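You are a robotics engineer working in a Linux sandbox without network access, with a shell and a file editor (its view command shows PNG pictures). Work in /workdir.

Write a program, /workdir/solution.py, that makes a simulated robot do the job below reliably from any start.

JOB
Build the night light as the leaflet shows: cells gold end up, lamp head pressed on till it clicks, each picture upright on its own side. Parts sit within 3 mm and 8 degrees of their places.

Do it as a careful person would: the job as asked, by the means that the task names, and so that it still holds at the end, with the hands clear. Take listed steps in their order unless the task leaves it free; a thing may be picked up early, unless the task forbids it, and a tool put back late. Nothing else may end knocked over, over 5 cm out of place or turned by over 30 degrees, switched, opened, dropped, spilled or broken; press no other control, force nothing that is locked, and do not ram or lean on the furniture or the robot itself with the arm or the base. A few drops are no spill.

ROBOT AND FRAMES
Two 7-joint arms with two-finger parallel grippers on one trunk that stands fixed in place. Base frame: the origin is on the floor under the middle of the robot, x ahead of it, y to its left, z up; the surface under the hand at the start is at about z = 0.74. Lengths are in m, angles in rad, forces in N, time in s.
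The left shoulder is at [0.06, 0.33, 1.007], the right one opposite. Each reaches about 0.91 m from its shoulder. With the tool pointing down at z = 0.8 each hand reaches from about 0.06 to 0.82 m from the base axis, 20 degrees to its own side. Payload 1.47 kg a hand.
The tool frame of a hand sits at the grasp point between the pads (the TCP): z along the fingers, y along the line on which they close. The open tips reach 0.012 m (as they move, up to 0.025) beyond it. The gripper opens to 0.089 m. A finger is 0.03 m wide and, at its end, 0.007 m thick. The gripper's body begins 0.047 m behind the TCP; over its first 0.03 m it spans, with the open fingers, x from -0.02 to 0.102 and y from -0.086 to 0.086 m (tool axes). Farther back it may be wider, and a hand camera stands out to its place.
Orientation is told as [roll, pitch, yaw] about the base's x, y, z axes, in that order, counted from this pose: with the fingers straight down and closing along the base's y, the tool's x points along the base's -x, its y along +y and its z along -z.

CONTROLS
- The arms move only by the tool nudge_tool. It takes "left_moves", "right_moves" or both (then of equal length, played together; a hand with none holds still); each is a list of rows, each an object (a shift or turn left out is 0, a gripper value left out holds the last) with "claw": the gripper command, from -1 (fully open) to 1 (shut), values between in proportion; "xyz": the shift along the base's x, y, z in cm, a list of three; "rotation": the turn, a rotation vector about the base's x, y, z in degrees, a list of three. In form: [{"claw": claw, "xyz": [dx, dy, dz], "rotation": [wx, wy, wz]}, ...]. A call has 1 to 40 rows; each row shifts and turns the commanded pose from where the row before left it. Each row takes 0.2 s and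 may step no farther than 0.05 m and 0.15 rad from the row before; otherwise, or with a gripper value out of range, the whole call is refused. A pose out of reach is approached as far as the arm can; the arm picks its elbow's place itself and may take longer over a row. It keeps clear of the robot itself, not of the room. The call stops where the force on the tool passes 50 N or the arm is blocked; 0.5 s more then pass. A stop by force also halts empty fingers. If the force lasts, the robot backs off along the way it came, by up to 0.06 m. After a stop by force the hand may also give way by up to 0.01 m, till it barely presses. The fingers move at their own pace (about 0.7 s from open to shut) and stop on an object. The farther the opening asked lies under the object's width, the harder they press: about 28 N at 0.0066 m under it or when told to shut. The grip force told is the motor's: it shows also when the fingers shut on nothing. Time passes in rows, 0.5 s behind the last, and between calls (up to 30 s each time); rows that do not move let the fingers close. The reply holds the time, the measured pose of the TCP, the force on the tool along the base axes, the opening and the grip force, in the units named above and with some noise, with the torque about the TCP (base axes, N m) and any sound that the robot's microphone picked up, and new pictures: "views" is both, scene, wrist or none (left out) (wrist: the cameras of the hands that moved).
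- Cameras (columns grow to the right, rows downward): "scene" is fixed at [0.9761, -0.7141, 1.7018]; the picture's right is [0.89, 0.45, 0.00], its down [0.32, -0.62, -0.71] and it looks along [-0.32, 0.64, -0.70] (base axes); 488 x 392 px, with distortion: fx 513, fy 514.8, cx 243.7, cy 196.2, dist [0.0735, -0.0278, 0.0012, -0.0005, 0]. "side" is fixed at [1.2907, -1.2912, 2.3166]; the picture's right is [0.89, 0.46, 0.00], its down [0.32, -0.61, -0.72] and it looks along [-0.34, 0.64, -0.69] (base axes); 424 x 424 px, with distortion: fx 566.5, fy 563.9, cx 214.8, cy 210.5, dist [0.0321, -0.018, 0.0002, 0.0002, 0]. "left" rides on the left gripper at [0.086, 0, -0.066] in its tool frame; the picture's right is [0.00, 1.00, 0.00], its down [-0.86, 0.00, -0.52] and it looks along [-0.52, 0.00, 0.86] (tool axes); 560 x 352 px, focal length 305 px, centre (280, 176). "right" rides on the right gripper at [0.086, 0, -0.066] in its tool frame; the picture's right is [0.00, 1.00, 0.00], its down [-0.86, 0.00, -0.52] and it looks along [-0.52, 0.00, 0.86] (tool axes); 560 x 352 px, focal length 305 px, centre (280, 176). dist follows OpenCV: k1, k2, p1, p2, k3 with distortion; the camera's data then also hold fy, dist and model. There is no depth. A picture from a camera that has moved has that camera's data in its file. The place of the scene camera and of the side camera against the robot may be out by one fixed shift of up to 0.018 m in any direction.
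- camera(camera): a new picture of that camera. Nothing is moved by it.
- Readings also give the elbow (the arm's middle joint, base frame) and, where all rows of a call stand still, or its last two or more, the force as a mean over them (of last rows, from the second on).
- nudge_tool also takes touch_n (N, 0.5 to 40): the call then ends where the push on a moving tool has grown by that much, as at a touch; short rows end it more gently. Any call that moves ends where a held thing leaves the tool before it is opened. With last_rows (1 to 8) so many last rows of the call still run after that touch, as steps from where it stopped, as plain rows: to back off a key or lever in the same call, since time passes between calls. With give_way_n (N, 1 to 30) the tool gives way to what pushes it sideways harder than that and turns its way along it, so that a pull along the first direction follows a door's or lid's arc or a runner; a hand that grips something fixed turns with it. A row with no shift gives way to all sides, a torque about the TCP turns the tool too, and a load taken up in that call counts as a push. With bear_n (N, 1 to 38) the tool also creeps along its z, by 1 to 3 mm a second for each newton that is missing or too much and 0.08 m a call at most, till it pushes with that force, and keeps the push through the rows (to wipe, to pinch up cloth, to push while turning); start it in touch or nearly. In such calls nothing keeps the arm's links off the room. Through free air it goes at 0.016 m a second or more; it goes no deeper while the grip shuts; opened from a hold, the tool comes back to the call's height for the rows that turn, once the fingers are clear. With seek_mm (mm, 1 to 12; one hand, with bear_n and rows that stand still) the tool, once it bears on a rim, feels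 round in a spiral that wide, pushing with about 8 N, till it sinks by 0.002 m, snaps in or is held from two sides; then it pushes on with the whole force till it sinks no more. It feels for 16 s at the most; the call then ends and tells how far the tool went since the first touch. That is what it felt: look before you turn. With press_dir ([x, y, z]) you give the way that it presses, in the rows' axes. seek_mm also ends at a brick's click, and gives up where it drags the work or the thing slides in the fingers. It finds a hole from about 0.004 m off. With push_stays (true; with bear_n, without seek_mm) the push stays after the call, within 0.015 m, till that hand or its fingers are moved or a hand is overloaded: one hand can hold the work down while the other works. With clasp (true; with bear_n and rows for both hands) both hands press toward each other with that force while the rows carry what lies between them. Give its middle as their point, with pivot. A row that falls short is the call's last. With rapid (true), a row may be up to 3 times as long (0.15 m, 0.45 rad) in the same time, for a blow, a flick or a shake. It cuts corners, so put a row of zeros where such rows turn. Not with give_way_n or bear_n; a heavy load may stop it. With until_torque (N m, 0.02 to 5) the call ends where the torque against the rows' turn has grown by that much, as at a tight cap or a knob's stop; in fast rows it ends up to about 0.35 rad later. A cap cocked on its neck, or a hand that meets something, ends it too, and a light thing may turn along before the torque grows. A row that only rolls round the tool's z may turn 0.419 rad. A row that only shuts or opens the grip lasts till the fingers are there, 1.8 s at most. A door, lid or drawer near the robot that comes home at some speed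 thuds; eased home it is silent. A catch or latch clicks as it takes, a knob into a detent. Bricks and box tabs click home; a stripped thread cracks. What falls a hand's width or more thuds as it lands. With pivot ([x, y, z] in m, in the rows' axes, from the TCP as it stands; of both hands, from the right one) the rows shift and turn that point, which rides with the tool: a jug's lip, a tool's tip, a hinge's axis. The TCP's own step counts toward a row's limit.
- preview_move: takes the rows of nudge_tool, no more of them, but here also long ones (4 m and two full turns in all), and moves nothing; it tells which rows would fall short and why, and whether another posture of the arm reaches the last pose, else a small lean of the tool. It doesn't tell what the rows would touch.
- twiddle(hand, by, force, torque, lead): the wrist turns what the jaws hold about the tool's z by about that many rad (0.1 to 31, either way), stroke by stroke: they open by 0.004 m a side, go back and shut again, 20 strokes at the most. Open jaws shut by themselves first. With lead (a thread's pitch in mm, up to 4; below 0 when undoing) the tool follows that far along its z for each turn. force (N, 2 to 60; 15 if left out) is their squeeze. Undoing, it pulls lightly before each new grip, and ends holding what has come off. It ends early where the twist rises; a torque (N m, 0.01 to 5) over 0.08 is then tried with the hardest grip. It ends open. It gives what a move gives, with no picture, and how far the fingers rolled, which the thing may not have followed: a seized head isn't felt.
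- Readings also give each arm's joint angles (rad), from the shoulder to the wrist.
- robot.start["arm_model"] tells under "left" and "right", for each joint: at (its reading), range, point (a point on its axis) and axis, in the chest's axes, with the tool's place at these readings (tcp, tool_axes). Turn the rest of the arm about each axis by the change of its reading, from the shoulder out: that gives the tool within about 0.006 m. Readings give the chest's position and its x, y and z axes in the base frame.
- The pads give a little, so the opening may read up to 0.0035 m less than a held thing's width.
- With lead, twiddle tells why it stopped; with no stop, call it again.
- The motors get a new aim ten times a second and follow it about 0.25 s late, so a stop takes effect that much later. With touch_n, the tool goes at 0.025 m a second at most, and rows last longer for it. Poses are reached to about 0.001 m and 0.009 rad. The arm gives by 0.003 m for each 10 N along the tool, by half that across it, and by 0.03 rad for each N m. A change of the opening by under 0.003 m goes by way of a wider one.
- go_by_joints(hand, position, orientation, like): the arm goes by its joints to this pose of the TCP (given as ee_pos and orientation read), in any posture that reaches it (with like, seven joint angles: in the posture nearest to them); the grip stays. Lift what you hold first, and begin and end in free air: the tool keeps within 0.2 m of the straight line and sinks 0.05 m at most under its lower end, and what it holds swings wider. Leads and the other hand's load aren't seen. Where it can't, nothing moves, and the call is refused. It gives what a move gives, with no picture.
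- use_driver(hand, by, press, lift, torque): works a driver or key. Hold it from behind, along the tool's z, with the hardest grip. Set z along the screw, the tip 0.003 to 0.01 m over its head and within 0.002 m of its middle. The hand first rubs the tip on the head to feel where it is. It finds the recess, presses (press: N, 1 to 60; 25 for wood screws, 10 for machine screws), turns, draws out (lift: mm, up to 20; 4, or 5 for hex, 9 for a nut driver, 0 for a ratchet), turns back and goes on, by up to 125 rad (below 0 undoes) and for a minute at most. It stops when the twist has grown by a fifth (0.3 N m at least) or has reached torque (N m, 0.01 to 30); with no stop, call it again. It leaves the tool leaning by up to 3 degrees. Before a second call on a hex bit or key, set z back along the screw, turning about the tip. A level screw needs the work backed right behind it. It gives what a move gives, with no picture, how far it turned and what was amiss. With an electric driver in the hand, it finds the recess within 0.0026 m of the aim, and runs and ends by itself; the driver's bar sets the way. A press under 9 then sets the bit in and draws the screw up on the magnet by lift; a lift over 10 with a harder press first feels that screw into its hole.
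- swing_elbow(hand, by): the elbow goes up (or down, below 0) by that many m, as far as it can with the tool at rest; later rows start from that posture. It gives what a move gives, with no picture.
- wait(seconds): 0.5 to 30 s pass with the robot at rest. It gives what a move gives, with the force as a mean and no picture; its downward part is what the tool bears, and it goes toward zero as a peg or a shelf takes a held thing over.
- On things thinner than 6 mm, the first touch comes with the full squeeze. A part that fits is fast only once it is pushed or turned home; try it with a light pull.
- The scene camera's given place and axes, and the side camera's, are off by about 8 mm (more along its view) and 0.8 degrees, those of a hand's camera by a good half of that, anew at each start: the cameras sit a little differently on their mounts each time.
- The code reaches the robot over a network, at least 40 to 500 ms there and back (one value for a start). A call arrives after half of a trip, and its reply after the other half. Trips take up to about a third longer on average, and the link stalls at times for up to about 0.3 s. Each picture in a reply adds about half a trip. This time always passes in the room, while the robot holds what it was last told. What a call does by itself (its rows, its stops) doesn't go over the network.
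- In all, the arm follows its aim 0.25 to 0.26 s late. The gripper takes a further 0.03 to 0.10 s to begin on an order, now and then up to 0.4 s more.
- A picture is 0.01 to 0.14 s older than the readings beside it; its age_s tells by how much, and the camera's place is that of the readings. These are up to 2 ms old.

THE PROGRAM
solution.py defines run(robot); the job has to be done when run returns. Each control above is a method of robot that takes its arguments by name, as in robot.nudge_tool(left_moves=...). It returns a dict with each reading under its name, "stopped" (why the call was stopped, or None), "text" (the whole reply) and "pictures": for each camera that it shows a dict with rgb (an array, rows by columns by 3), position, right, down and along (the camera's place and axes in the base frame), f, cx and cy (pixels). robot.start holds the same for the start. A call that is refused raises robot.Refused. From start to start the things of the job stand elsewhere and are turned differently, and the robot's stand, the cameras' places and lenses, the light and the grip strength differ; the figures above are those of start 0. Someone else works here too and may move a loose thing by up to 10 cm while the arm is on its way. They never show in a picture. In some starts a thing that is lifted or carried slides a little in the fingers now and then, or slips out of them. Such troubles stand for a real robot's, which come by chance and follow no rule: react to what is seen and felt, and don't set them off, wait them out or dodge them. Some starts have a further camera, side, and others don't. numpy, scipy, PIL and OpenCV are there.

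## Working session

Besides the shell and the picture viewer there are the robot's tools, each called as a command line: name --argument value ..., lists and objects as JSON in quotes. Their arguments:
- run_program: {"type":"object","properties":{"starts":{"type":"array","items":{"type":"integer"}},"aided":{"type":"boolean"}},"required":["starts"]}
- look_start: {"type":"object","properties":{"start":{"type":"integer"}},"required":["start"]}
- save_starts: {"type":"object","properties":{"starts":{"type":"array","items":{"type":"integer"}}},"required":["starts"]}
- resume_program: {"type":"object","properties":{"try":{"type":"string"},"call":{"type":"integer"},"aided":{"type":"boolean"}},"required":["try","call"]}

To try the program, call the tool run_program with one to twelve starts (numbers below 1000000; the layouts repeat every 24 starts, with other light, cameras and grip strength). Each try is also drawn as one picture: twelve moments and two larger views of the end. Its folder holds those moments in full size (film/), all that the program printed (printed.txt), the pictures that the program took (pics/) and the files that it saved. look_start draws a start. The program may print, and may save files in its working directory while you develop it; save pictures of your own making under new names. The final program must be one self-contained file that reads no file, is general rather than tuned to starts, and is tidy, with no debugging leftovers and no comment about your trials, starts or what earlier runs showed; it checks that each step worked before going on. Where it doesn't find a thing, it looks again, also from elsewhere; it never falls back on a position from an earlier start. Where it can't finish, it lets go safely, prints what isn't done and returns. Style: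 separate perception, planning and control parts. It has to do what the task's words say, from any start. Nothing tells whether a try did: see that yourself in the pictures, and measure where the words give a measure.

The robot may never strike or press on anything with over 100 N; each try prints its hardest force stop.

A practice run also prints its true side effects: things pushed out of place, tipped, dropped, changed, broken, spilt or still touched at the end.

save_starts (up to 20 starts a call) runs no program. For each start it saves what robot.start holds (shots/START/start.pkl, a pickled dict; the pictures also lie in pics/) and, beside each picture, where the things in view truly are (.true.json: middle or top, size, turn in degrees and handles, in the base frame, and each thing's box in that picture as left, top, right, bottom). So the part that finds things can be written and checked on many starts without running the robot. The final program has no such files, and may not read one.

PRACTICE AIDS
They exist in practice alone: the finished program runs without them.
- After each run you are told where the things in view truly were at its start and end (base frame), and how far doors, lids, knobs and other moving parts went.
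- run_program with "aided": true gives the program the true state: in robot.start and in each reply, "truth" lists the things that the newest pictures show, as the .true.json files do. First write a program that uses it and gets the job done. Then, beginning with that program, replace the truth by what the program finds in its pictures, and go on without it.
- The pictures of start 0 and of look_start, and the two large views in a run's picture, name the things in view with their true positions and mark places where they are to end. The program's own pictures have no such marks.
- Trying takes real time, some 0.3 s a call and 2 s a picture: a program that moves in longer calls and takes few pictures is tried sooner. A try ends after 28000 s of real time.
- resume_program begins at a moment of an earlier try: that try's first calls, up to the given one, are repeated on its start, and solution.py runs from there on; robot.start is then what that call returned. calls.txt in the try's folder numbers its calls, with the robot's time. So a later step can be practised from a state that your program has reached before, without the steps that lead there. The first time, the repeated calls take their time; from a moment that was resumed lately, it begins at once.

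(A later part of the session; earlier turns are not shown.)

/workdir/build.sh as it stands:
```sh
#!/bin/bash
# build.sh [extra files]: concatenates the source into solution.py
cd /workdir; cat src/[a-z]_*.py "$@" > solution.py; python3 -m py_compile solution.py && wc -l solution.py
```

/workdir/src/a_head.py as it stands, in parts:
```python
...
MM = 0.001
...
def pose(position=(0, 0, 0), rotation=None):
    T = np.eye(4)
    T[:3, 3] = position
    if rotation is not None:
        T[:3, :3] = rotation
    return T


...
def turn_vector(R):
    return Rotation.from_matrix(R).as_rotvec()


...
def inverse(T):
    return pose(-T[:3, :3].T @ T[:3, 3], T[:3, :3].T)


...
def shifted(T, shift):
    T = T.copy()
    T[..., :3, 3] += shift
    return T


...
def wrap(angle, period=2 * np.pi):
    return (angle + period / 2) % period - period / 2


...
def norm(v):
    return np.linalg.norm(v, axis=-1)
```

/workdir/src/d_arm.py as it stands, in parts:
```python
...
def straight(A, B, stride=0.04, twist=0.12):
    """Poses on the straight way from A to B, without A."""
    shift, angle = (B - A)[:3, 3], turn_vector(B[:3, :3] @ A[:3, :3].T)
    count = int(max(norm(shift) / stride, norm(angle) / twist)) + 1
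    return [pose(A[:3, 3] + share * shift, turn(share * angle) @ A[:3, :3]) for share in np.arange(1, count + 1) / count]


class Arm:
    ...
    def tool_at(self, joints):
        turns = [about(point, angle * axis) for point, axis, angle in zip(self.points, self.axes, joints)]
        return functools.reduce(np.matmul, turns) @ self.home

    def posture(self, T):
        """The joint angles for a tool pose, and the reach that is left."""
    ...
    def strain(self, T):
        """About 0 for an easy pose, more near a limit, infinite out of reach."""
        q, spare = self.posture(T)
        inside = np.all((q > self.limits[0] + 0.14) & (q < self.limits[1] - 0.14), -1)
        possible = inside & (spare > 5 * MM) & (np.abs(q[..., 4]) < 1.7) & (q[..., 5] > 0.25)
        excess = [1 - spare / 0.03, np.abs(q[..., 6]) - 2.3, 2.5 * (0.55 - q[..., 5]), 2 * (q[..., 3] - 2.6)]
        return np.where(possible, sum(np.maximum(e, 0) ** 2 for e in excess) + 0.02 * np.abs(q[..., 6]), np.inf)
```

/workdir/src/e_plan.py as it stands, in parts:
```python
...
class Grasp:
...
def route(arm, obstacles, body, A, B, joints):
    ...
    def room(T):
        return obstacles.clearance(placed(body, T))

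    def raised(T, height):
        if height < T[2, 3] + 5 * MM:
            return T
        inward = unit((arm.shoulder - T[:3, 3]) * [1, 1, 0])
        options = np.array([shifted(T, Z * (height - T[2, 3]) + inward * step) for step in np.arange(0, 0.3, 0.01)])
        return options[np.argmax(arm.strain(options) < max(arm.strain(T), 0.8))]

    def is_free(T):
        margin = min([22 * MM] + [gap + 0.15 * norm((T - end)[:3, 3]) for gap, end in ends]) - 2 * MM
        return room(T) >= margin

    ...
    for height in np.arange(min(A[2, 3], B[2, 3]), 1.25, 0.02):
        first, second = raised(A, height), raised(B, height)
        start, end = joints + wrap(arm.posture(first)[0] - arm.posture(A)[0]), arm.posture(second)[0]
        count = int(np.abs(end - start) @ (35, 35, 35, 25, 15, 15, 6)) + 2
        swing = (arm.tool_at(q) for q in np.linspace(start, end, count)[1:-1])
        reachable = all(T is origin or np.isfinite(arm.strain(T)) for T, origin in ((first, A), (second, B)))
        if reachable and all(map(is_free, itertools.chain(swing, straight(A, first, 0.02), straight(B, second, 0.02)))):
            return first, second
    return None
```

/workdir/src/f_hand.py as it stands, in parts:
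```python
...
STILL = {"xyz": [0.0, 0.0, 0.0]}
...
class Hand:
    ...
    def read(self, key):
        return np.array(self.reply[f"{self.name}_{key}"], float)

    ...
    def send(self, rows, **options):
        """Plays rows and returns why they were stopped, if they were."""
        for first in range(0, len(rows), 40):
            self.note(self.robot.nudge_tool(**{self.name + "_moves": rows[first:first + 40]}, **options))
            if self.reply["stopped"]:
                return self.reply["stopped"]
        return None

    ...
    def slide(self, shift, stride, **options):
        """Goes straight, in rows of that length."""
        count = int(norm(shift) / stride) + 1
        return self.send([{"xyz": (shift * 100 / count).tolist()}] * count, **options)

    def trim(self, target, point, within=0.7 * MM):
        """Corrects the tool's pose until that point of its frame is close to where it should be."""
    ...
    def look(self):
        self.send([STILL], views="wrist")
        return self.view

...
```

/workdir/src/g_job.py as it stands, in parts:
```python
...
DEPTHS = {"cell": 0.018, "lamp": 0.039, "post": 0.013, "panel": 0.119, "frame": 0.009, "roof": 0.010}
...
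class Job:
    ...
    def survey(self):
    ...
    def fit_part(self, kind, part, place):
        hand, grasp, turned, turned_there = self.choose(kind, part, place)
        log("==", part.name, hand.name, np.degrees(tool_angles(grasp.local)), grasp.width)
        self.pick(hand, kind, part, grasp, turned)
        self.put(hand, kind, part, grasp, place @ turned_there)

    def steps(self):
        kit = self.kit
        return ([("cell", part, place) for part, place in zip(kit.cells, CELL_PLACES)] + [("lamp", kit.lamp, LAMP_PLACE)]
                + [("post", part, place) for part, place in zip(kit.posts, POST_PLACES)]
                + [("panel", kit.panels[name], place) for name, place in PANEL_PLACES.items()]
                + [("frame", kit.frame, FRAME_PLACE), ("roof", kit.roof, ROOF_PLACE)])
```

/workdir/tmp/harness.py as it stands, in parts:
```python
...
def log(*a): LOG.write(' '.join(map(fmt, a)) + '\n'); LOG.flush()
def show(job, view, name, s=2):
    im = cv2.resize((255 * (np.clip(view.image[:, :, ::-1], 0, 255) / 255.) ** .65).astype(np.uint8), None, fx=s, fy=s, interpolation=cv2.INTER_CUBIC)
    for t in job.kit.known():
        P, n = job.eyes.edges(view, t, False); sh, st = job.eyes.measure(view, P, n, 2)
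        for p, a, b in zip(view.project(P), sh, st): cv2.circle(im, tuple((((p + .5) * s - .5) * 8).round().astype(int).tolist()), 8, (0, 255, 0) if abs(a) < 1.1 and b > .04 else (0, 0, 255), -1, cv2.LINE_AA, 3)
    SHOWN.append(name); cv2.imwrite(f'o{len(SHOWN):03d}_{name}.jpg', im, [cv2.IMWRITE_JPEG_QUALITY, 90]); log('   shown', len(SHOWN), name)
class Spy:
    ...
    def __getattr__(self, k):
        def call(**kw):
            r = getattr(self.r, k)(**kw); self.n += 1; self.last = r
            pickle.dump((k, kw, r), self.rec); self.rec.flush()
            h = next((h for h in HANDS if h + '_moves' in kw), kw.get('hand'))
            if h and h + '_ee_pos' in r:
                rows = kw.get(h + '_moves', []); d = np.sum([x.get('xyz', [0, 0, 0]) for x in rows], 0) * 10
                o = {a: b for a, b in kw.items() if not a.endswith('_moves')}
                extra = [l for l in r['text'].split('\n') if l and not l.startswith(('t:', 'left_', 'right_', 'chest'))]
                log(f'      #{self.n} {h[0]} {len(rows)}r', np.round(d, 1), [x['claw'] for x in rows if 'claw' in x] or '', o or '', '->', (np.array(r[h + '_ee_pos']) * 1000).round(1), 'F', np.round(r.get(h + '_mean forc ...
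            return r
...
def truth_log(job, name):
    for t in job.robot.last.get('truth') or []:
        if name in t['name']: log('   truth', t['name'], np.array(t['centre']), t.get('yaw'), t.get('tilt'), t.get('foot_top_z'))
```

```bash
cd /workdir && cat > tmp/exp1.py <<'E'
def experiment(job, hand, kind, part, grasp, seated):
    def err(): return (part.pose - seated)[:3, 3] * 1000
    log('  hover err', err(), np.degrees(turn_vector(part.pose[:3,:3] @ seated[:3,:3].T)))
    def down(to, stride):
        stop = hand.slide(-Z * (err()[2] * MM - to), stride, touch_n=4); log('  down', err()); return stop
    entry = DEPTHS[kind]
    stop = down(entry - 0.008, 1.5 * MM)
    if stop and err()[2] * MM > entry - 0.0035:
        hand.send([STILL], bear_n=8, seek_mm=4, press_dir=[0, 0, -1]); log('  SEEK', err())
    if grasp.short:
        down(grasp.short, 4 * MM); return
    if err()[2] > 8: down(0.005, 4 * MM)
    down(-0.004, 1.2 * MM)
    hand.send([STILL] * 5, bear_n=25 if kind == 'lamp' else 15, press_dir=[0, 0, -1])
    log('  bear', err(), hand.force, hand.reply.get('heard'))
    hand.slide(Z * (0.003 - err()[2] * MM), 1 * MM, touch_n=3)
    hand.send([STILL] * 2)
    log('  pull', err(), hand.force, hand.reply.get('heard'))
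    down(-0.003, 1.2 * MM)

def run(robot):
    robot = Spy(robot)
    job = Job(robot)
    try:
        job.survey()
        for step in job.steps():
            job.fit_part(*step)
            truth_log(job, step[1].name); truth_log(job, 'base')
            log('time', time.time() - T0, robot.last['t'])
    except Exception:
        log(traceback.format_exc()); print(traceback.format_exc()[-300:])
E
sed -i "s/'ound' in r\['text'\]/'heard' in r['text'] or 'reach' in r['text']/; s/extra = \[l for l in r\['text'\].split('\\\\n') if l and not l.startswith(('t:', 'left_', 'right_', 'chest'))\]/extra = [l[:110] for l in r['text'].split('\\\\n') if l and not l.startswith(('t:', 'left_', 'right_', 'chest', 'stopped')) and 'joints allow' not in l]/; s/r\['stopped'\] or '', ' \/ '/(r['stopped'] or '')[:70], 't', r['t'], ' \/ '/" tmp/harness.py
python3 - <<'E'
s=open('/workdir/tmp/harness.py').read()
s=s.replace("o = {a: b for a, b in kw.items() if not a.endswith('_moves')}","o = {a: b for a, b in kw.items() if not a.endswith('_moves')} if k == 'nudge_tool' else f\"{k} e{np.round((np.array(r[h + '_ee_pos']) - kw.get('position', 0)) * 1000, 1)} q{np.round(r[h + '_joint angles'], 2)}\"")
s=s.replace("d = np.sum([x.get('xyz', [0, 0, 0]) for x in rows], 0) * 10","d = np.sum([x.get('xyz', [0, 0, 0]) for x in rows] + [[0, 0, 0]], 0) * 10")
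open('/workdir/tmp/harness.py','w').write(s)
E
./build.sh tmp/harness.py tmp/exp1.py
```

```text
1341 solution.py
```

run_program --starts '[0,2]' --aided true

```text
start 0: the program ran to its end; ended at 127 s after 58 calls; force stops 0; side effects: nl cell1 is still touched; picture: runs/010_start0/film.png
truly, at the start (base frame, m): night light base middle [0.587, 0.015, 0.759], turned -21.0 degrees; battery cell middle [0.443, 0.188, 0.77], turned -42.0 degrees; battery cell middle [0.488, 0.148, 0.77], turned -42.0 degrees; grooved post middle [0.479, 0.229, 0.812], turned -42.0 degrees; grooved post middle [0.524, 0.189, 0.812], turned -42.0 degrees; grooved post middle [0.516, 0.27, 0.812], turned -132.0 degrees; grooved post middle [0.561, 0.231, 0.812], turned 48.0 degrees; cat panel middle [0.766, -0.031, 0.8], turned -50.0 degrees; moon panel middle [0.704, -0.082, 0.8], turned -50.0 degrees; cloud panel middle [0.796, -0.005, 0.8], turned -50.0 degrees; star panel middle [0.735, -0.056, 0.8], turned -50.0 degrees; top frame middle [0.363, 0.071, 0.745], turned -65.0 degrees; lantern roof middle [0.633, -0.222, 0.764], turned -111.0 degrees; lamp head middle [0.499, -0.129, 0.771], turned 116.0 degrees; post holder middle [0.502, 0.208, 0.749], turned -42.0 degrees; night light leaflet middle [0.817, 0.218, 0.873], turned -35.0 degrees
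truly, at the end (base frame, m): night light base middle [0.587, 0.014, 0.759], turned -21.0 degrees; battery cell middle [0.578, 0.02, 0.784], turned 83.0 degrees; battery cell middle [0.488, 0.148, 0.786], turned -38.0 degrees; grooved post middle [0.479, 0.229, 0.812], turned -42.0 degrees; grooved post middle [0.524, 0.189, 0.812], turned -42.0 degrees; grooved post middle [0.516, 0.27, 0.812], turned -132.0 degrees; grooved post middle [0.561, 0.231, 0.812], turned 48.0 degrees; cat panel middle [0.766, -0.031, 0.8], turned -50.0 degrees; moon panel middle [0.704, -0.082, 0.8], turned -50.0 degrees; cloud panel middle [0.796, -0.005, 0.8], turned -50.0 degrees; star panel middle [0.735, -0.056, 0.8], turned -50.0 degrees; top frame middle [0.363, 0.071, 0.745], turned -65.0 degrees; lantern roof middle [0.633, -0.222, 0.764], turned -111.0 degrees; lamp head middle [0.499, -0.129, 0.771], turned 116.0 degrees; post holder middle [0.502, 0.208, 0.749], turned -42.0 degrees; panel holder middle [0.75, -0.045, 0.755], turned -50.0 degrees
^^^^^^^^^^^^^^^^^^^^^^^^^^^^^^^^^^^^^^^^^^^^^^^^^
  File "solution.py", line 1106, in go
    self.travel(hand, target)
    ~~~~~~~~~~~^^^^^^^^^^^^^^
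  File "solution.py", line 1112, in travel
    raise Setback(f"no free way for the {hand.name} arm")
<run_path>.Setback: no free way for the right arm

start 2: the program ran to its end; ended at 152 s after 55 calls; force stops 0; side effects: nl cell1 is still touched; picture: runs/010_start2/film.png
truly, at the start (base frame, m): night light base middle [0.549, 0.004, 0.759], turned -50.0 degrees; battery cell middle [0.42, 0.184, 0.77], turned -40.0 degrees; battery cell middle [0.466, 0.146, 0.77], turned -40.0 degrees; grooved post middle [0.455, 0.226, 0.812], turned -40.0 degrees; grooved post middle [0.501, 0.188, 0.812], turned -40.0 degrees; grooved post middle [0.49, 0.269, 0.812], turned -130.0 degrees; grooved post middle [0.536, 0.23, 0.812], turned 50.0 degrees; cat panel middle [0.734, -0.026, 0.8], turned -37.0 degrees; moon panel middle [0.686, -0.091, 0.8], turned -37.0 degrees; cloud panel middle [0.758, 0.006, 0.8], turned -37.0 degrees; star panel middle [0.71, -0.059, 0.8], turned -37.0 degrees; top frame middle [0.362, 0.091, 0.745], turned -47.0 degrees; lantern roof middle [0.644, -0.214, 0.764], turned 62.0 degrees; lamp head middle [0.405, -0.037, 0.771], turned -78.0 degrees; post holder middle [0.478, 0.206, 0.749], turned -40.0 degrees; panel holder middle [0.722, -0.044, 0.755], turned -37.0 degrees
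truly, at the end (base frame, m): night light base middle [0.546, 0.011, 0.759], turned -50.0 degrees; battery cell middle [0.542, 0.02, 0.784], turned 43.0 degrees; battery cell middle [0.465, 0.146, 0.794], turned -40.0 degrees; grooved post middle [0.455, 0.226, 0.812], turned -40.0 degrees; grooved post middle [0.501, 0.188, 0.812], turned -40.0 degrees; grooved post middle [0.49, 0.269, 0.812], turned -130.0 degrees; grooved post middle [0.536, 0.23, 0.812], turned 50.0 degrees; cat panel middle [0.734, -0.026, 0.8], turned -37.0 degrees; moon panel middle [0.686, -0.091, 0.8], turned -37.0 degrees; cloud panel middle [0.758, 0.006, 0.8], turned -37.0 degrees; star panel middle [0.71, -0.059, 0.8], turned -37.0 degrees; top frame middle [0.362, 0.091, 0.745], turned -47.0 degrees; lantern roof middle [0.644, -0.214, 0.764], turned 62.0 degrees; lamp head middle [0.405, -0.037, 0.771], turned -78.0 degrees; post holder middle [0.478, 0.206, 0.749], turned -40.0 degrees; panel holder middle [0.722, -0.044, 0.755], turned -37.0 degrees
^^^^^^^^^^^^^^^^^^^^^^^^^^^^^^^^^^^^^^^^^^^^^^^^^
  File "solution.py", line 1106, in go
    self.travel(hand, target)
    ~~~~~~~~~~~^^^^^^^^^^^^^^
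  File "solution.py", line 1112, in travel
    raise Setback(f"no free way for the {hand.name} arm")
<run_path>.Setback: no free way for the right arm
```

```bash
cd /workdir; for s in 0 2; do cut -c1-210 runs/010_start$s/log.txt | grep -v '^search\|^found\|File\|\^\^' | tail -n +$((s*12+1)) | head -90; done
```

```text
      #1 l 2r [ 0.  0. 75.]   -> [ 424.3  182.4 1091.6] F [0.5 0.2 0.3] g 0.0886  t 1.1 
      #2 r 1r [0.  0.  1.5]   -> [ 376.7 -106.7 1090.8] F [ 0.2 -0.1  0.4] g 0.089  t 2.1 
      #3 r 0r [0 0 0]  go_by_joints e[-0.9  0.4  0.5] q[-0.4  -0.62 -0.01  2.24 -0.01  1.52 -0.41] -> [ 328.8 -450.8 1091.4] F [-0.3  0.1  0.6] g 0.089  t 5.4 
      #4 l 0r [0 0 0]  go_by_joints e[-0.1  0.6 -0.1] q[ 0.27 -0.77  0.01  2.6   0.01  0.76 -0.  ] -> [ 423.9  224.7 1068.6] F [0.4 1.1 0. ] g 0.0886  t 9.4 
      #5 l 1r [0. 0. 0.]  {'views': 'wrist'} -> [ 423.9  224.5 1068.6] F [-0.2  0.1  0.2] g 0.0886  t 10.3 
      #6 l 0r [0 0 0]  go_by_joints e[0.2 0.6 0.1] q[ 0.21 -0.11 -0.03  2.09 -0.    0.63  0.  ] -> [ 608.2  231.3 1068.7] F [ 0.5 -0.4 -0.2] g 0.0886  t 12.4 
      #7 l 1r [0. 0. 0.]  {'views': 'wrist'} -> [ 607.6  230.8 1068.2] F [-0.  -0.2  0.1] g 0.0886  t 13.3 
      #8 l 0r [0 0 0]  go_by_joints e[0.1 0.3 0.5] q[-0.44 -0.62  0.01  2.24  0.01  1.52 -0.43] -> [ 329.4  450.  1090. ] F [ 0.   0.9 -0.2] g 0.0886  t 15.4 
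      #9 r 0r [0 0 0]  go_by_joints e[0.1 0.2 0. ] q[ 0.64 -0.48  0.02  2.41  0.01  0.66 -0.01] -> [ 416.5  -51.9 1069.9] F [ 0.7 -0.3 -0.7] g 0.089  t 17.8 
      #10 r 1r [0. 0. 0.]  {'views': 'wrist'} -> [ 416.5  -52.  1070. ] F [-0.1  0.2  0.2] g 0.089  t 18.7 
      #11 r 0r [0 0 0]  go_by_joints e[ 0.2 -0.   0.2] q[ 0.51  0.16 -0.06  1.76  0.02  0.69 -0.02] -> [ 632.3  -45.3 1069.8] F [-0.3  0.6  0.5] g 0.089  t 20.6 
      #12 r 1r [0. 0. 0.]  {'views': 'wrist'} -> [ 632.2  -45.2 1069.5] F [-0.1  0.2  0.2] g 0.089  t 21.5 
      #13 r 0r [0 0 0]  go_by_joints e[0.  0.2 0.1] q[ 0.56  0.61 -0.02  1.49  0.01  1.04  1.86] -> [589.4  -5.8 865.7] F [-0.1 -0.5  0. ] g 0.089  t 32.9 
      #14 r 1r [0. 0. 0.]  {'views': 'wrist'} -> [589.5  -5.6 865.6] F [0.1 0.1 0. ] g 0.089  t 33.9 
      #15 r 0r [0 0 0]  go_by_joints e[-0.2 -0.1 -0.2] q[ 0.57  0.69  0.01  1.35 -0.01  1.1   0.  ] -> [599.7  19.9 865.8] F [ 0.2 -0.3  0.1] g 0.089  t 37.1 
      #16 r 1r [0. 0. 0.]  {'views': 'wrist'} -> [599.7  19.9 865.8] F [-0.1  0.1  0.1] g 0.089  t 38 
      #17 r 0r [0 0 0]  go_by_joints e[-0.4 -0.5  0.3] q[ 0.58  0.6   0.03  1.5  -0.02  1.04 -1.86] -> [571.4  20.4 866.4] F [0.7 0.5 0. ] g 0.089  t 41.3 
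      #18 r 1r [0. 0. 0.]  {'views': 'wrist'} -> [571.6  20.5 866.4] F [-0.3 -0.2  0. ] g 0.089  t 42.2 
      #19 r 0r [0 0 0]  go_by_joints e[-0.2 -0.3  0. ] q[-0.4  -0.62 -0.02  2.23 -0.    1.52 -0.41] -> [ 329.4 -451.7 1091. ] F [-0.6 -0.4 -0.4] g 0.089  t 45 
      #20 l 0r [0 0 0]  go_by_joints e[-0.1 -0.3 -0.8] q[ 0.56  0.56  0.02  1.56 -0.01  1.01 -1.86] -> [571.8  -0.1 863.8] F [ 0.1 -0.2  0.1] g 0.0886  t 47.7 
      #21 l 1r [0. 0. 0.]  {'views': 'wrist'} -> [571.9  -0.2 864.9] F [-0.2  0.   0.2] g 0.0886  t 48.6 
      #22 l 0r [0 0 0]  go_by_joints e[-0.1 -0.1 -0.6] q[ 0.55  0.65 -0.    1.43  0.    1.07  0.  ] -> [599.7   1.9 864.2] F [-0.8 -0.3 -0.3] g 0.0886  t 51.8 
      #23 l 1r [0. 0. 0.]  {'views': 'wrist'} -> [599.6   1.9 864.4] F [ 0.2  0.2 -0.1] g 0.0886  t 52.8 
      #24 l 0r [0 0 0]  go_by_joints e[-0.2  0.7 -0.1] q[ 0.53  0.56 -0.02  1.57  0.01  1.01  1.87] -> [588.2  28.8 864.7] F [-0.8 -0.2  0. ] g 0.0886  t 56 
      #25 l 1r [0. 0. 0.]  {'views': 'wrist'} -> [588.2  28.7 864.6] F [0.1 0.1 0.1] g 0.0886  t 57 
camera left [-2.38 -2.49  6.12 -5.16 -0.82 -3.74 -0.    0.   -0.26]
camera right [ 2.37  2.84 -8.33 -5.28 -5.35  2.03  0.42 -0.8   1.39]
tab (1.093 1.382 1.163 1.772)
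colours [0.98 0.96 0.93 0.96]
cost 0.2245
== cell left [  0. -12.   0.] 0.014
      #26 l 1r [ 0.   0.  33.8]   -> [588.5  26.9 898.3] F [ 0.8 -0.3  0.2] g 0.0886  t 67.7 
      #27 l 0r [0 0 0]  go_by_joints e[0.5 0.7 0.1] q[ 0.39 -0.15  0.06  2.44 -0.27  0.82 -1.67] -> [441.3 186.5 898.5] F [ 0.5 -0.5 -0.2] g 0.0886  t 73.3 
      #28 l 2r [ -0.5  -0.7 -60.1]   -> [439.5 186.9 836.9] F [-0.3 -1.   0.3] g 0.0886  t 74.6 
      #29 l 1r [0 0 0] (0.4157)  -> [439.6 186.4 837.3] F [ 0.1  0.1 -0. ] g 0.0254  t 76.4 
      #30 l 1r [0. 0. 0.]  {'views': 'wrist'} -> [439.6 186.4 837.3] F [0.2 0.2 0.2] g 0.0254  t 77.3 
remeasure post holder [ 0.4019 -0.109   0.    ] 0.1836 (0.9343 273) 0.8826
   shown 1 pick
      #31 l 1r [ 1.5 -0.6  1. ]   -> [441.  185.4 838.6] F [ 0.1  0.1 -0.2] g 0.0254  t 78.8 
      #32 l 9r [  0.   0. -40.]  {'touch_n': 4} -> [443.  184.9 800.2] F [-0.6  0.1  0.2] g 0.0254  t 81.4 
      #33 l 1r [-2.   0.9 -1.9]   -> [440.4 185.3 798.1] F [ 0.2 -0.3  0.4] g 0.0254  t 82.3 
      #34 l 1r [0 0 0] (1)  -> [440.  185.5 797.7] F [-0.2  0.1  0. ] g 0.0145  t 83.5 
gripped 0.0145 [ 7.04 -0.43 51.59] [ 7.9   0.   52.03]
      #35 l 5r [ 0.  0. 24.]   -> [440.6 186.3 822.4] F [ 0.4  0.1 -1.5] g 0.0145  t 85.4 
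      #36 l 3r [ 0.  0. 80.]   -> [439.8 184.7 901.1] F [-0.4  1.  -0.5] g 0.0145  t 87.1 
      #37 l 0r [0 0 0]  go_by_joints e[-0.2 -0.5 -0.8] q[ 0.51  0.72 -0.    1.17  0.08  1.45  0.38] -> [582.5  19.5 901.6] F [ 0.9  0.4 -0.8] g 0.0145  t 90.4 
      #38 l 2r [  0.2   0.5 -63.9]   -> [582.6  20.8 838.8] F [ 0.2  0.4 -0.5] g 0.0145  t 91.6 
      #39 l 1r [0. 0. 0.]  {'views': 'wrist'} -> [582.4  21.  838.5] F [-0.1  0.1 -0.2] g 0.0145  t 92.5 
remeasure base [ 0.3574  0.2071 -0.    ] 0.04533 (0.9755 170) 0.9566
in hand [-0.1284  0.2044 -0.2942] [-0.0177  0.2804 -0.0008] (0.8959 30)
   shown 2 put
      #40 l 1r [ 0.5 -1.2 -0.9]   -> [583.9  19.6 837.9] F [ 0.3 -0.2 -0.8] g 0.0145  t 93.8 
      #41 l 1r [-0.7  0.1 -0.2]   -> [583.1  19.3 838.1] F [ 0.1 -0.1 -0.9] g 0.0145  t 94.7 
  hover err [ 0.19 -0.47 26.5 ] [ 0.071  -0.2317 -0.1443]
      #42 l 12r [  0.    0.  -16.5]  {'touch_n': 4} -> [583.5  18.7 819.8] F [-0.4  0.   0.6] g 0.0145  t 97.9 
  down [ 0.59 -1.12  8.2 ]
      #43 l 1r [ 0.   0.  -3.2]  {'touch_n': 4} -> [582.7  19.2 817.8] F [1.1 0.2 0.2] g 0.0145  t 98.8 
  down [-0.1  -0.53  6.19]
      #44 l 9r [  0.    0.  -10.2]  {'touch_n': 4} -> [582.8  19.1 811.6] F [0.6 0.5 0.2] g 0.0145 stopped in row 8 (left hand): the force on the tool changed by as much t 101.2 
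  down [-0.0527 -0.6268 -0.0032]
      #45 l 5r [0. 0. 0.]  {'bear_n': 15, 'press_dir': [0, 0, -1]} -> [583.9  18.8 811.3] F [-3.   2.8 12.5] g 0.0145  t 103 
  bear [ 1.1921 -1.0375 -0.3159] [-2.95  2.84 12.46] None
      #46 l 4r [0.  0.  3.3]  {'touch_n': 3} -> [583.1  19.2 811.6] F [ 1.  -0.4  1.7] g 0.0145 stopped in row 2 (left hand): the force on the tool changed by as much t 104.2 
      #47 l 2r [0. 0. 0.]   -> [582.6  19.  811.8] F [1.7 0.2 0.2] g 0.0145  t 105.3 
  pull [-0.2014 -0.7322  0.1928] [1.72 0.18 0.19] None
      #48 l 3r [ 0.   0.  -3.2]  {'touch_n': 4} -> [582.3  18.7 811.7] F [2.1 0.9 1.2] g 0.0145  t 106.7 
  down [-0.3878 -0.9411  0.0864]
      #49 l 1r [0 0 0] (0.4157)  -> [582.2  18.5 810.2] F [0.6 0.7 0.9] g 0.0259  t 108 
      #50 l 6r [ 0.  0. 40.]   -> [582.3  20.1 849.4] F [ 0.1  0.7 -0.7] g 0.0259  t 109.9 
      #51 l 1r [0. 0. 0.]  {'views': 'wrist'} -> [582.5  20.1 849.4] F [ 0.2 -0.  -0. ] g 0.0259  t 110.9 
remeasure base [-0.089 -0.946 -0.   ] 0.1926 (0.9059 202) 0.7438
placed (0.6636 36)
   shown 3 after
   truth battery cell [0.578 0.02  0.784] 83 0 (0.76 0.809)
   truth battery cell [0.488 0.148 0.77 ] -42 0 (0.746 0.795)
   truth night light base [0.587 0.014 0.759] -21 0 (0.74 0.778)
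time 149.9 110.9
cost 0.5944
== cell right [0. 0. 0.] 0.014
      #52 l 0r [0 0 0]  go_by_joints e[-0.2 -0.   0.4] q[-0.43 -0.62  0.01  2.24  0.01  1.52 -0.43] -> [ 328.8  449.7 1090.5] F [-0.6 -0.1  0. ] g 0.0259  t 115.4 
      #53 r 0r [0 0 0]  go_by_joints e[-0.8  0.2 -0.7] q[ 0.83  0.7   0.02  1.43 -0.01  1.02  0.53] -> [481.  145.8 837.7] F [0.4 1.3 0. ] g 0.089  t 118 
      #54 r 1r [0 0 0] (0.4157)  -> [481.8 145.6 838.6] F [-0.1 -0.2  0.2] g 0.0257  t 119.5 
      #55 r 1r [0. 0. 0.]  {'views': 'wrist'} -> [481.8 145.6 838.6] F [-0.1 -0.1 -0.2] g 0.0257  t 120.6 
remeasure post holder [ 0.1583  0.3631 -0.    ] -0.119 (0.8328 374) 0.8252
   shown 4 pick
      #56 r 9r [  0.   0. -40.]  {'touch_n': 4} -> [481.4 145.3 798.4] F [ 0.1 -0.3  0.4] g 0.0257  t 123.5 
      #57 r 1r [0 0 0] (1)  -> [481.4 145.4 798.8] F [-0.2  0.2  0.4] g 0.0143  t 124.7 
gripped 0.0143 [ 7.12 -0.66 53.31] [ 7.    0.   52.86]
      #58 r 5r [ 0.  0. 24.]   -> [481.7 144.7 822.4] F [-0.2  0.5 -0.9] g 0.0138  t 126.5 
Traceback (most recent call last):
camera left [-0.42 -2.46 -3.02 -7.51  6.21  2.03 -0.   -0.    0.23]
camera right [ 1.19 -1.   -3.54 -0.22  7.39  7.26  0.43  1.21  1.25]
tab (1.221 1.318 1.149 1.694)
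colours [0.92 0.97 0.99 0.99]
cost 0.2198
== cell left [  0. -12.   0.] 0.014
      #26 l 1r [ 0.  0. 33.]   -> [556.2  27.2 896.7] F [-0.4 -0.8 -1. ] g 0.0888  t 74 
      #27 l 0r [0 0 0]  go_by_joints e[-0.4 -0.2  0.1] q[ 0.44 -0.21  0.05  2.49 -0.26  0.83 -1.6 ] -> [417.5 180.9 897.8] F [ 0.7 -0.8  0.4] g 0.0888  t 79.1 
      #28 l 2r [  0.4   0.2 -60.1]   -> [418.3 180.  838. ] F [0.3 0.6 0.5] g 0.0888  t 80.5 
      #29 l 1r [0 0 0] (0.4157)  -> [418.  180.5 838.1] F [-0.2  0.   0.1] g 0.0255  t 82.2 
      #30 l 1r [0. 0. 0.]  {'views': 'wrist'} -> [418.  180.5 838.1] F [-0.2  0.2 -0.2] g 0.0255  t 83.4 
remeasure post holder [-0.1646  0.0926  0.    ] 0.05493 (0.9506 263) 0.8929
   shown 1 pick
      #31 l 9r [  0.   0. -40.]  {'touch_n': 4} -> [417.6 181.4 798.4] F [-0.3 -0.4  0.8] g 0.0255  t 86.8 
      #32 l 1r [0 0 0] (1)  -> [417.5 181.2 798.6] F [0.  0.2 0.1] g 0.0144  t 88.2 
gripped 0.0144 [ 7.83  0.09 53.04] [ 7.9   0.   52.03]
      #33 l 5r [ 0.  0. 24.]   -> [418.6 181.7 821.4] F [-0.2  0.6 -1. ] g 0.0144  t 90.2 
      #34 l 2r [ 0.  0. 40.]   -> [418.7 180.7 862.4] F [0.1 0.1 0.6] g 0.0144  t 91.9 
      #35 l 0r [0 0 0]  go_by_joints e[-0.   0.1  0.2] q[ 0.62  0.65 -0.02  1.4  -0.04  1.29 -0.26] -> [547.8  10.3 861.6] F [-0.1  0.4 -1. ] g 0.0144  t 94.6 
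      #36 l 1r [  0.   -0.1 -23. ]   -> [548.8  10.2 839.2] F [-0.4  0.7 -1.1] g 0.0144  t 96.6 
      #37 l 1r [0. 0. 0.]  {'views': 'wrist'} -> [547.9  10.  838.9] F [-0.1  0.  -0.2] g 0.0144  t 98.6 
remeasure base [-0.0161 -0.164  -0.    ] 0.03623 (0.9476 187) 0.9193
in hand [-0.4333 -0.1124 -0.4183] [ 0.0432  0.3563 -0.0059] (0.963 27)
   shown 2 put
  hover err [ 0.17  0.24 26.32] [-0.3333 -0.3354 -0.1429]
      #38 l 11r [  0.    0.  -16.3]  {'touch_n': 4} -> [547.7  10.1 829.4] F [-0.9 -0.2  0.3] g 0.0144 stopped in row 8 (left hand): the force on the tool changed by as much t 101.9 
  down [-0.03  0.34 16.82]
      #39 l 1r [0. 0. 0.]  {'bear_n': 8, 'seek_mm': 4, 'press_dir': [0, 0, -1]} -> [544.1  18.4 810.4] F [-0.8 -0.5  7.2] g 0.0144  t 119.3 the left tool went since the first touch: [-0.0041, 0.0087, -0.0021]
  SEEK [-3.88  8.21 -2.19]
      #40 l 2r [ 0.   0.  -1.8]  {'touch_n': 4} -> [544.3  18.4 810.4] F [-5.8 -4.5 15.1] g 0.0144  t 120.7 
  down [-3.61  8.13 -2.2 ]
      #41 l 5r [0. 0. 0.]  {'bear_n': 15, 'press_dir': [0, 0, -1]} -> [544.6  18.3 810.3] F [-6.3 -3.6 14.6] g 0.0144  t 122.7 
  bear [-3.17  8.02 -2.3 ] [-6.3  -3.59 14.59] None
      #42 l 6r [0.  0.  5.3]  {'touch_n': 3} -> [544.3  18.5 810.5] F [0.  0.3 0.3] g 0.0144 stopped in row 2 (left hand): the force on the tool changed by as much t 124.2 
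      #43 l 2r [0. 0. 0.]   -> [544.4  18.4 810.5] F [-0.3  0.2  0.3] g 0.0144  t 125.7 
  pull [-3.44  8.06 -2.1 ] [-0.27  0.24  0.28] None
      #44 l 1r [ 0.   0.  -0.9]  {'touch_n': 4} -> [544.4  18.3 810.5] F [-0.8  0.9  2.5] g 0.0144  t 127 
  down [-3.36  8.02 -2.1 ]
      #45 l 1r [0 0 0] (0.4157)  -> [544.4  18.3 809.3] F [-0.   0.1  0.5] g 0.0264  t 128.4 
      #46 l 6r [ 0.  0. 40.]   -> [544.6  18.6 850.1] F [-0.7 -0.2 -0.2] g 0.0264  t 130.6 
      #47 l 1r [0. 0. 0.]  {'views': 'wrist'} -> [544.9  18.4 849.9] F [ 0. -0. -0.] g 0.0264  t 131.8 
remeasure base [1.53 1.65 0.  ] 0.3776 (0.4645 200) 0.6317
placed (0.4456 33)
   shown 3 after
   truth battery cell [0.542 0.02  0.784] 43 0 (0.76 0.809)
   truth battery cell [0.466 0.146 0.77 ] -40 0 (0.746 0.795)
   truth night light base [0.546 0.011 0.759] -50 0 (0.74 0.778)
time 182.5 131.8
cost 0.5681
== cell right [0. 0. 0.] 0.014
      #48 l 0r [0 0 0]  go_by_joints e[-0.4  0.2 -0. ] q[-0.44 -0.61  0.01  2.24  0.01  1.52 -0.43] -> [ 330.4  450.  1089.4] F [-0.2 -0.5  0.4] g 0.0264  t 136.2 
      #49 r 0r [0 0 0]  go_by_joints e[ 0.8 -0.8  0.7] q[ 0.86  0.63  0.01  1.53 -0.01  0.97  0.52] -> [460.5 141.9 839.2] F [-0.2 -0.3 -0.6] g 0.0889  t 139.7 
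      #50 r 1r [0 0 0] (0.4157)  -> [459.3 143.1 838.1] F [ 0.2 -0.1  0. ] g 0.026  t 142.1 
      #51 r 1r [0. 0. 0.]  {'views': 'wrist'} -> [459.3 142.9 838.2] F [-0.2  0.   0.1] g 0.026  t 143.3 
remeasure post holder [0.1535 0.5278 0.    ] 0.01934 (0.8285 398) 0.7919
   shown 4 pick
      #52 r 9r [  0.   0. -40.]  {'touch_n': 4} -> [459.5 142.1 799.3] F [ 0.4 -0.5  0.1] g 0.026  t 146.8 
      #53 r 1r [-0.3  1.1 -0.7]   -> [460.  143.3 798.1] F [ 0.9  0.3 -0.1] g 0.026  t 148.1 
      #54 r 1r [0 0 0] (1)  -> [460.  143.2 798.2] F [0.1 0.  0.2] g 0.0146  t 149.5 
gripped 0.0146 [ 6.1  -0.23 52.45] [ 7.    0.   52.86]
      #55 r 5r [ 0.  0. 24.]   -> [459.6 143.9 822.2] F [ 0.2 -0.1 -0.5] g 0.0146  t 151.5 
Traceback (most recent call last):
<run_path>.Setback: no free way for the right arm
```

```bash
cd /workdir && ls -l --time-style=full-iso runs/010_start0 runs/010_start2 runs/008_start*/survey.pkl | awk '{print $7,$9}' | cut -c1-8,19- ; ps aux --sort=-%cpu | head -5 | cut -c1-200
```

```text
23:26:40 runs/008_start0/survey.pkl
23:27:01 runs/008_start12/survey.pkl
23:26:38 runs/008_start13/survey.pkl
23:26:36 runs/008_start15/survey.pkl
23:27:02 runs/008_start17/survey.pkl
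23:27:03 runs/008_start20/survey.pkl
23:27:29 runs/008_start23/survey.pkl
23:26:35 runs/008_start3/survey.pkl
23:27:26 runs/008_start7/survey.pkl
23:27:06 runs/008_start9/survey.pkl
 
 
 
00:00:00 calls.txt
00:12:40 film
00:00:00 film.png
00:12:10 log.txt
00:10:55 o001_pick.jpg
00:11:18 o002_put.jpg
00:11:49 o003_after.jpg
00:12:02 o004_pick.jpg
00:12:02 pics
00:12:10 printed.txt
00:12:09 replies.pkl
00:09:17 solution.py
 
 
 
00:00:00 calls.txt
00:13:12 film
00:00:00 film.png
00:12:45 log.txt
00:10:58 o001_pick.jpg
00:11:23 o002_put.jpg
00:12:23 o003_after.jpg
00:12:35 o004_pick.jpg
00:12:35 pics
00:12:45 printed.txt
00:12:44 replies.pkl
00:09:18 solution.py
USER       PID %CPU %MEM    VSZ   RSS TTY      STAT START   TIME COMMAND
root         1  0.4  0.3  67596 13160 ?        S<Ll Dec21   0:22 /process_api --firecracker-init --addr 0.0.0.0:2024 --max-ws-buffer-size 32768 --block-local-connections --log-vsock-port 5002 --contro
root      2176  0.3  0.0      0     0 ?        I    00:05   0:02 [kdamond.0]
root       447  0.0  0.0   5540  1104 ?        Sl   Dec21   0:01 line_io_tools/binary_backend --uid 1000 --gid 1000 --startup-timeout 60 --env {"AWS_CA_BUNDLE": "/etc/ssl/certs/ca-certificates.crt", "
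```

```bash
cd /workdir
python3 - <<'E'
s=open('/workdir/src/e_plan.py').read()
a=s.index('    def is_free(T):'); b=s.index('    return None\n',a)
s=s[:a]+'''    def is_free(T, widening):
        return room(T) >= min([22 * MM] + [gap + widening * norm((T - end)[:3, 3]) for gap, end in ends]) - 2 * MM

    ends = [(room(T), T) for T in (A, B)]
    for height in np.arange(min(A[2, 3], B[2, 3]), 1.25, 0.02):
        first, second = raised(A, height), raised(B, height)
        start, end = joints + wrap(arm.posture(first)[0] - arm.posture(A)[0]), arm.posture(second)[0]
        count = int(np.abs(end - start) @ (35, 35, 35, 25, 15, 15, 6)) + 2
        if (all(T is origin or np.isfinite(arm.strain(T)) for T, origin in ((first, A), (second, B)))
                and all(is_free(arm.tool_at(q), 0.15) for q in np.linspace(start, end, count)[1:-1])
                and all(is_free(T, 0) for T in straight(A, first, 0.02) + straight(B, second, 0.02))):
            return first, second
'''+s[b:]
open('/workdir/src/e_plan.py','w').write(s)
E
cat > tmp/exp1.py <<'E'
def experiment(job, hand, kind, part, grasp, seated):
    def err(): return (part.pose - seated)[:3, 3] * 1000
    log('  hover err', err(), np.degrees(turn_vector(part.pose[:3,:3] @ seated[:3,:3].T)))
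    def down(to, stride, touch=9):
        stop = hand.slide(-Z * (err()[2] * MM - to), stride, touch_n=touch); log('  down', err()); return stop
    entry = 0.110 if kind == 'panel' else DEPTHS[kind]
    stop = down(entry - 0.006, 1.5 * MM)
    for k in range(8):
        if not (stop and err()[2] * MM > entry - 0.004): break
        log('  MISS'); show(job, hand.look(), 'miss')
        off = 1.5 * MM * np.array([np.cos(k * 2.4), np.sin(k * 2.4), 0])
        hand.slide(Z * 0.005, 5 * MM)
        hand.trim(shifted(seated @ inverse(part.local), Z * (entry + 0.004) + off), part.local[:3, 3])
        stop = down(entry - 0.006, 1.5 * MM)
    if grasp.short:
        down(grasp.short, 4 * MM); return
    if err()[2] > 10 and kind != 'lamp': down(0.005, 4 * MM)
    down(-0.004, 1.2 * MM, 20 if kind == 'lamp' else 9)
    if kind in ('post', 'frame', 'roof') and not job.kit.posts[1].root is job.kit.base or kind in ('frame', 'roof'):
        hand.send([STILL] * 5, bear_n=20, press_dir=[0, 0, -1])
        log('  bear', err(), hand.force, hand.reply.get('heard'))
        hand.slide(Z * 0.005, 5 * MM)
        hand.slide(Z * (0.004 - err()[2] * MM), 1 * MM)
        hand.send([STILL] * 2)
        log('  pull', err(), hand.force, hand.reply.get('heard'))
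        down(-0.003, 1.2 * MM)

def run(robot):
    robot = Spy(robot)
    job = Job(robot)
    try:
        job.survey()
        for step in job.steps():
            job.fit_part(*step)
            truth_log(job, step[1].name); truth_log(job, 'base')
            log('time', time.time() - T0, robot.last['t'])
    except Exception:
        log(traceback.format_exc()); print(traceback.format_exc()[-200:])
E
./build.sh tmp/harness.py tmp/exp1.py
```

```text
1347 solution.py
```

run_program --starts '[0,2,7,20]' --aided true

```text
start 0: the program ran to its end; ended at 603 s after 312 calls; force stops 0; side effects: none; picture: runs/011_start0/film.png
truly, at the start (base frame, m): night light base middle [0.587, 0.015, 0.759], turned -21.0 degrees; battery cell middle [0.443, 0.188, 0.77], turned -42.0 degrees; battery cell middle [0.488, 0.148, 0.77], turned -42.0 degrees; grooved post middle [0.479, 0.229, 0.812], turned -42.0 degrees; grooved post middle [0.524, 0.189, 0.812], turned -42.0 degrees; grooved post middle [0.516, 0.27, 0.812], turned -132.0 degrees; grooved post middle [0.561, 0.231, 0.812], turned 48.0 degrees; cat panel middle [0.766, -0.031, 0.8], turned -50.0 degrees; moon panel middle [0.704, -0.082, 0.8], turned -50.0 degrees; cloud panel middle [0.796, -0.005, 0.8], turned -50.0 degrees; star panel middle [0.735, -0.056, 0.8], turned -50.0 degrees; top frame middle [0.363, 0.071, 0.745], turned -65.0 degrees; lantern roof middle [0.633, -0.222, 0.764], turned -111.0 degrees; lamp head middle [0.499, -0.129, 0.771], turned 116.0 degrees; post holder middle [0.502, 0.208, 0.749], turned -42.0 degrees; night light leaflet middle [0.817, 0.218, 0.873], turned -35.0 degrees
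truly, at the end (base frame, m): night light base middle [0.588, 0.014, 0.759], turned -21.0 degrees; battery cell middle [0.58, 0.02, 0.784], turned 83.0 degrees; battery cell middle [0.597, 0.015, 0.784], turned 99.0 degrees; grooved post middle [0.527, -0.009, 0.813], turned -21.0 degrees; grooved post middle [0.615, -0.044, 0.813], turned 70.0 degrees; grooved post middle [0.649, 0.044, 0.813], turned 159.0 degrees; grooved post middle [0.562, 0.078, 0.813], turned -111.0 degrees; cat panel middle [0.572, -0.028, 0.814], turned -21.0 degrees; moon panel middle [0.631, 0.0, 0.814], turned 68.0 degrees; cloud panel middle [0.606, 0.06, 0.814], turned -22.0 degrees; star panel middle [0.545, 0.035, 0.814], turned -112.0 degrees; top frame middle [0.589, 0.016, 0.876], turned -21.0 degrees; lantern roof middle [0.666, -0.271, 0.764], turned -110.0 degrees; lamp head middle [0.588, 0.017, 0.802], turned 125.0 degrees; panel holder middle [0.75, -0.045, 0.755], turned -50.0 degrees; post holder middle [0.502, 0.208, 0.749], turned -42.0 degrees

start 2: the program ran to its end; ended at 659 s after 300 calls; force stops 0; side effects: none; picture: runs/011_start2/film.png
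truly, at the start (base frame, m): night light base middle [0.549, 0.004, 0.759], turned -50.0 degrees; battery cell middle [0.42, 0.184, 0.77], turned -40.0 degrees; battery cell middle [0.466, 0.146, 0.77], turned -40.0 degrees; grooved post middle [0.455, 0.226, 0.812], turned -40.0 degrees; grooved post middle [0.501, 0.188, 0.812], turned -40.0 degrees; grooved post middle [0.49, 0.269, 0.812], turned -130.0 degrees; grooved post middle [0.536, 0.23, 0.812], turned 50.0 degrees; cat panel middle [0.734, -0.026, 0.8], turned -37.0 degrees; moon panel middle [0.686, -0.091, 0.8], turned -37.0 degrees; cloud panel middle [0.758, 0.006, 0.8], turned -37.0 degrees; star panel middle [0.71, -0.059, 0.8], turned -37.0 degrees; top frame middle [0.362, 0.091, 0.745], turned -47.0 degrees; lantern roof middle [0.644, -0.214, 0.764], turned 62.0 degrees; lamp head middle [0.405, -0.037, 0.771], turned -78.0 degrees; post holder middle [0.478, 0.206, 0.749], turned -40.0 degrees; panel holder middle [0.722, -0.044, 0.755], turned -37.0 degrees
truly, at the end (base frame, m): night light base middle [0.55, 0.003, 0.759], turned -50.0 degrees; battery cell middle [0.546, 0.013, 0.784], turned 40.0 degrees; battery cell middle [0.557, -0.001, 0.784], turned 25.0 degrees; grooved post middle [0.485, 0.012, 0.813], turned -50.0 degrees; grooved post middle [0.546, -0.061, 0.813], turned 40.0 degrees; grooved post middle [0.618, 0.0, 0.813], turned 130.0 degrees; grooved post middle [0.557, 0.072, 0.813], turned -140.0 degrees; cat panel middle [0.515, -0.024, 0.814], turned -50.0 degrees; moon panel middle [0.583, -0.03, 0.814], turned 40.0 degrees; cloud panel middle [0.588, 0.036, 0.814], turned -50.0 degrees; star panel middle [0.521, 0.043, 0.814], turned 40.0 degrees; top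 frame middle [0.552, 0.004, 0.875], turned -50.0 degrees; lantern roof middle [0.552, 0.005, 0.896], turned 40.0 degrees; lamp head middle [0.552, 0.006, 0.802], turned -68.0 degrees; panel holder middle [0.722, -0.044, 0.755], turned -37.0 degrees; post holder middle [0.478, 0.206, 0.749], turned -40.0 degrees

start 7: the program ran to its end; ended at 512 s after 310 calls; force stops 0; side effects: none; picture: runs/011_start7/film.png
truly, at the start (base frame, m): night light base middle [0.538, -0.01, 0.759], turned -73.0 degrees; battery cell middle [0.588, 0.226, 0.77], turned -101.0 degrees; battery cell middle [0.576, 0.168, 0.77], turned -101.0 degrees; grooved post middle [0.642, 0.215, 0.812], turned -101.0 degrees; grooved post middle [0.63, 0.157, 0.812], turned -101.0 degrees; grooved post middle [0.695, 0.204, 0.812], turned 169.0 degrees; grooved post middle [0.684, 0.146, 0.812], turned -11.0 degrees; cat panel middle [0.639, -0.162, 0.8], turned -88.0 degrees; moon panel middle [0.559, -0.165, 0.8], turned -88.0 degrees; cloud panel middle [0.679, -0.161, 0.8], turned -88.0 degrees; star panel middle [0.599, -0.164, 0.8], turned -88.0 degrees; top frame middle [0.449, 0.192, 0.745], turned -83.0 degrees; lantern roof middle [0.452, -0.192, 0.764], turned -104.0 degrees; lamp head middle [0.399, -0.064, 0.771], turned 124.0 degrees; post holder middle [0.635, 0.185, 0.749], turned -101.0 degrees; panel holder middle [0.618, -0.164, 0.755], turned -88.0 degrees
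truly, at the end (base frame, m): night light base middle [0.538, -0.01, 0.759], turned -73.0 degrees; battery cell middle [0.538, 0.0, 0.784], turned 107.0 degrees; battery cell middle [0.542, -0.016, 0.784], turned 47.0 degrees; grooved post middle [0.482, 0.023, 0.813], turned -73.0 degrees; grooved post middle [0.509, -0.067, 0.813], turned 17.0 degrees; grooved post middle [0.616, -0.101, 0.777], turned 92.0 degrees; grooved post middle [0.572, 0.051, 0.813], turned -163.0 degrees; cat panel middle [0.496, -0.022, 0.814], turned -73.0 degrees; moon panel middle [0.555, -0.052, 0.814], turned -163.0 degrees; cloud panel middle [0.585, 0.006, 0.814], turned -73.0 degrees; star panel middle [0.527, 0.038, 0.814], turned -163.0 degrees; top frame middle [0.541, -0.009, 0.875], turned -73.0 degrees; lantern roof middle [0.542, -0.007, 0.896], turned -73.0 degrees; lamp head middle [0.54, -0.008, 0.802], turned 140.0 degrees; panel holder middle [0.618, -0.164, 0.755], turned -88.0 degrees; post holder middle [0.634, 0.185, 0.749], turned -102.0 degrees

start 20: the program ran to its end; ended at 478 s after 278 calls; force stops 0; side effects: none; picture: runs/011_start20/film.png
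truly, at the start (base frame, m): night light base middle [0.643, -0.019, 0.759], turned -69.0 degrees; battery cell middle [0.502, 0.11, 0.77], turned -33.0 degrees; battery cell middle [0.553, 0.078, 0.77], turned -33.0 degrees; grooved post middle [0.532, 0.157, 0.812], turned -33.0 degrees; grooved post middle [0.583, 0.124, 0.812], turned -33.0 degrees; grooved post middle [0.562, 0.203, 0.812], turned -123.0 degrees; grooved post middle [0.612, 0.17, 0.812], turned 57.0 degrees; cat panel middle [0.799, -0.122, 0.8], turned -60.0 degrees; moon panel middle [0.73, -0.163, 0.8], turned -60.0 degrees; cloud panel middle [0.834, -0.102, 0.8], turned -60.0 degrees; star panel middle [0.765, -0.142, 0.8], turned -60.0 degrees; top frame middle [0.429, 0.008, 0.745], turned -127.0 degrees; lantern roof middle [0.665, -0.294, 0.764], turned 38.0 degrees; lamp head middle [0.569, -0.153, 0.771], turned -59.0 degrees; post holder middle [0.558, 0.139, 0.749], turned -33.0 degrees
truly, at the end (base frame, m): night light base middle [0.642, -0.018, 0.759], turned -69.0 degrees; battery cell middle [0.641, -0.008, 0.784], turned 141.0 degrees; battery cell middle [0.648, -0.023, 0.784], turned 52.0 degrees; grooved post middle [0.584, 0.011, 0.813], turned -69.0 degrees; grooved post middle [0.618, -0.077, 0.813], turned 21.0 degrees; grooved post middle [0.706, -0.042, 0.813], turned 111.0 degrees; grooved post middle [0.671, 0.046, 0.813], turned -158.0 degrees; cat panel middle [0.6, -0.033, 0.814], turned -69.0 degrees; moon panel middle [0.661, -0.059, 0.814], turned 21.0 degrees; cloud panel middle [0.688, 0.002, 0.814], turned -69.0 degrees; star panel middle [0.628, 0.029, 0.814], turned 22.0 degrees; top frame middle [0.643, -0.015, 0.875], turned -158.0 degrees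; lantern roof middle [0.645, -0.015, 0.896], turned 22.0 degrees; lamp head middle [0.645, -0.016, 0.802], turned -53.0 degrees; panel holder middle [0.782, -0.133, 0.755], turned -60.0 degrees; post holder middle [0.558, 0.139, 0.749], turned -33.0 degrees
```

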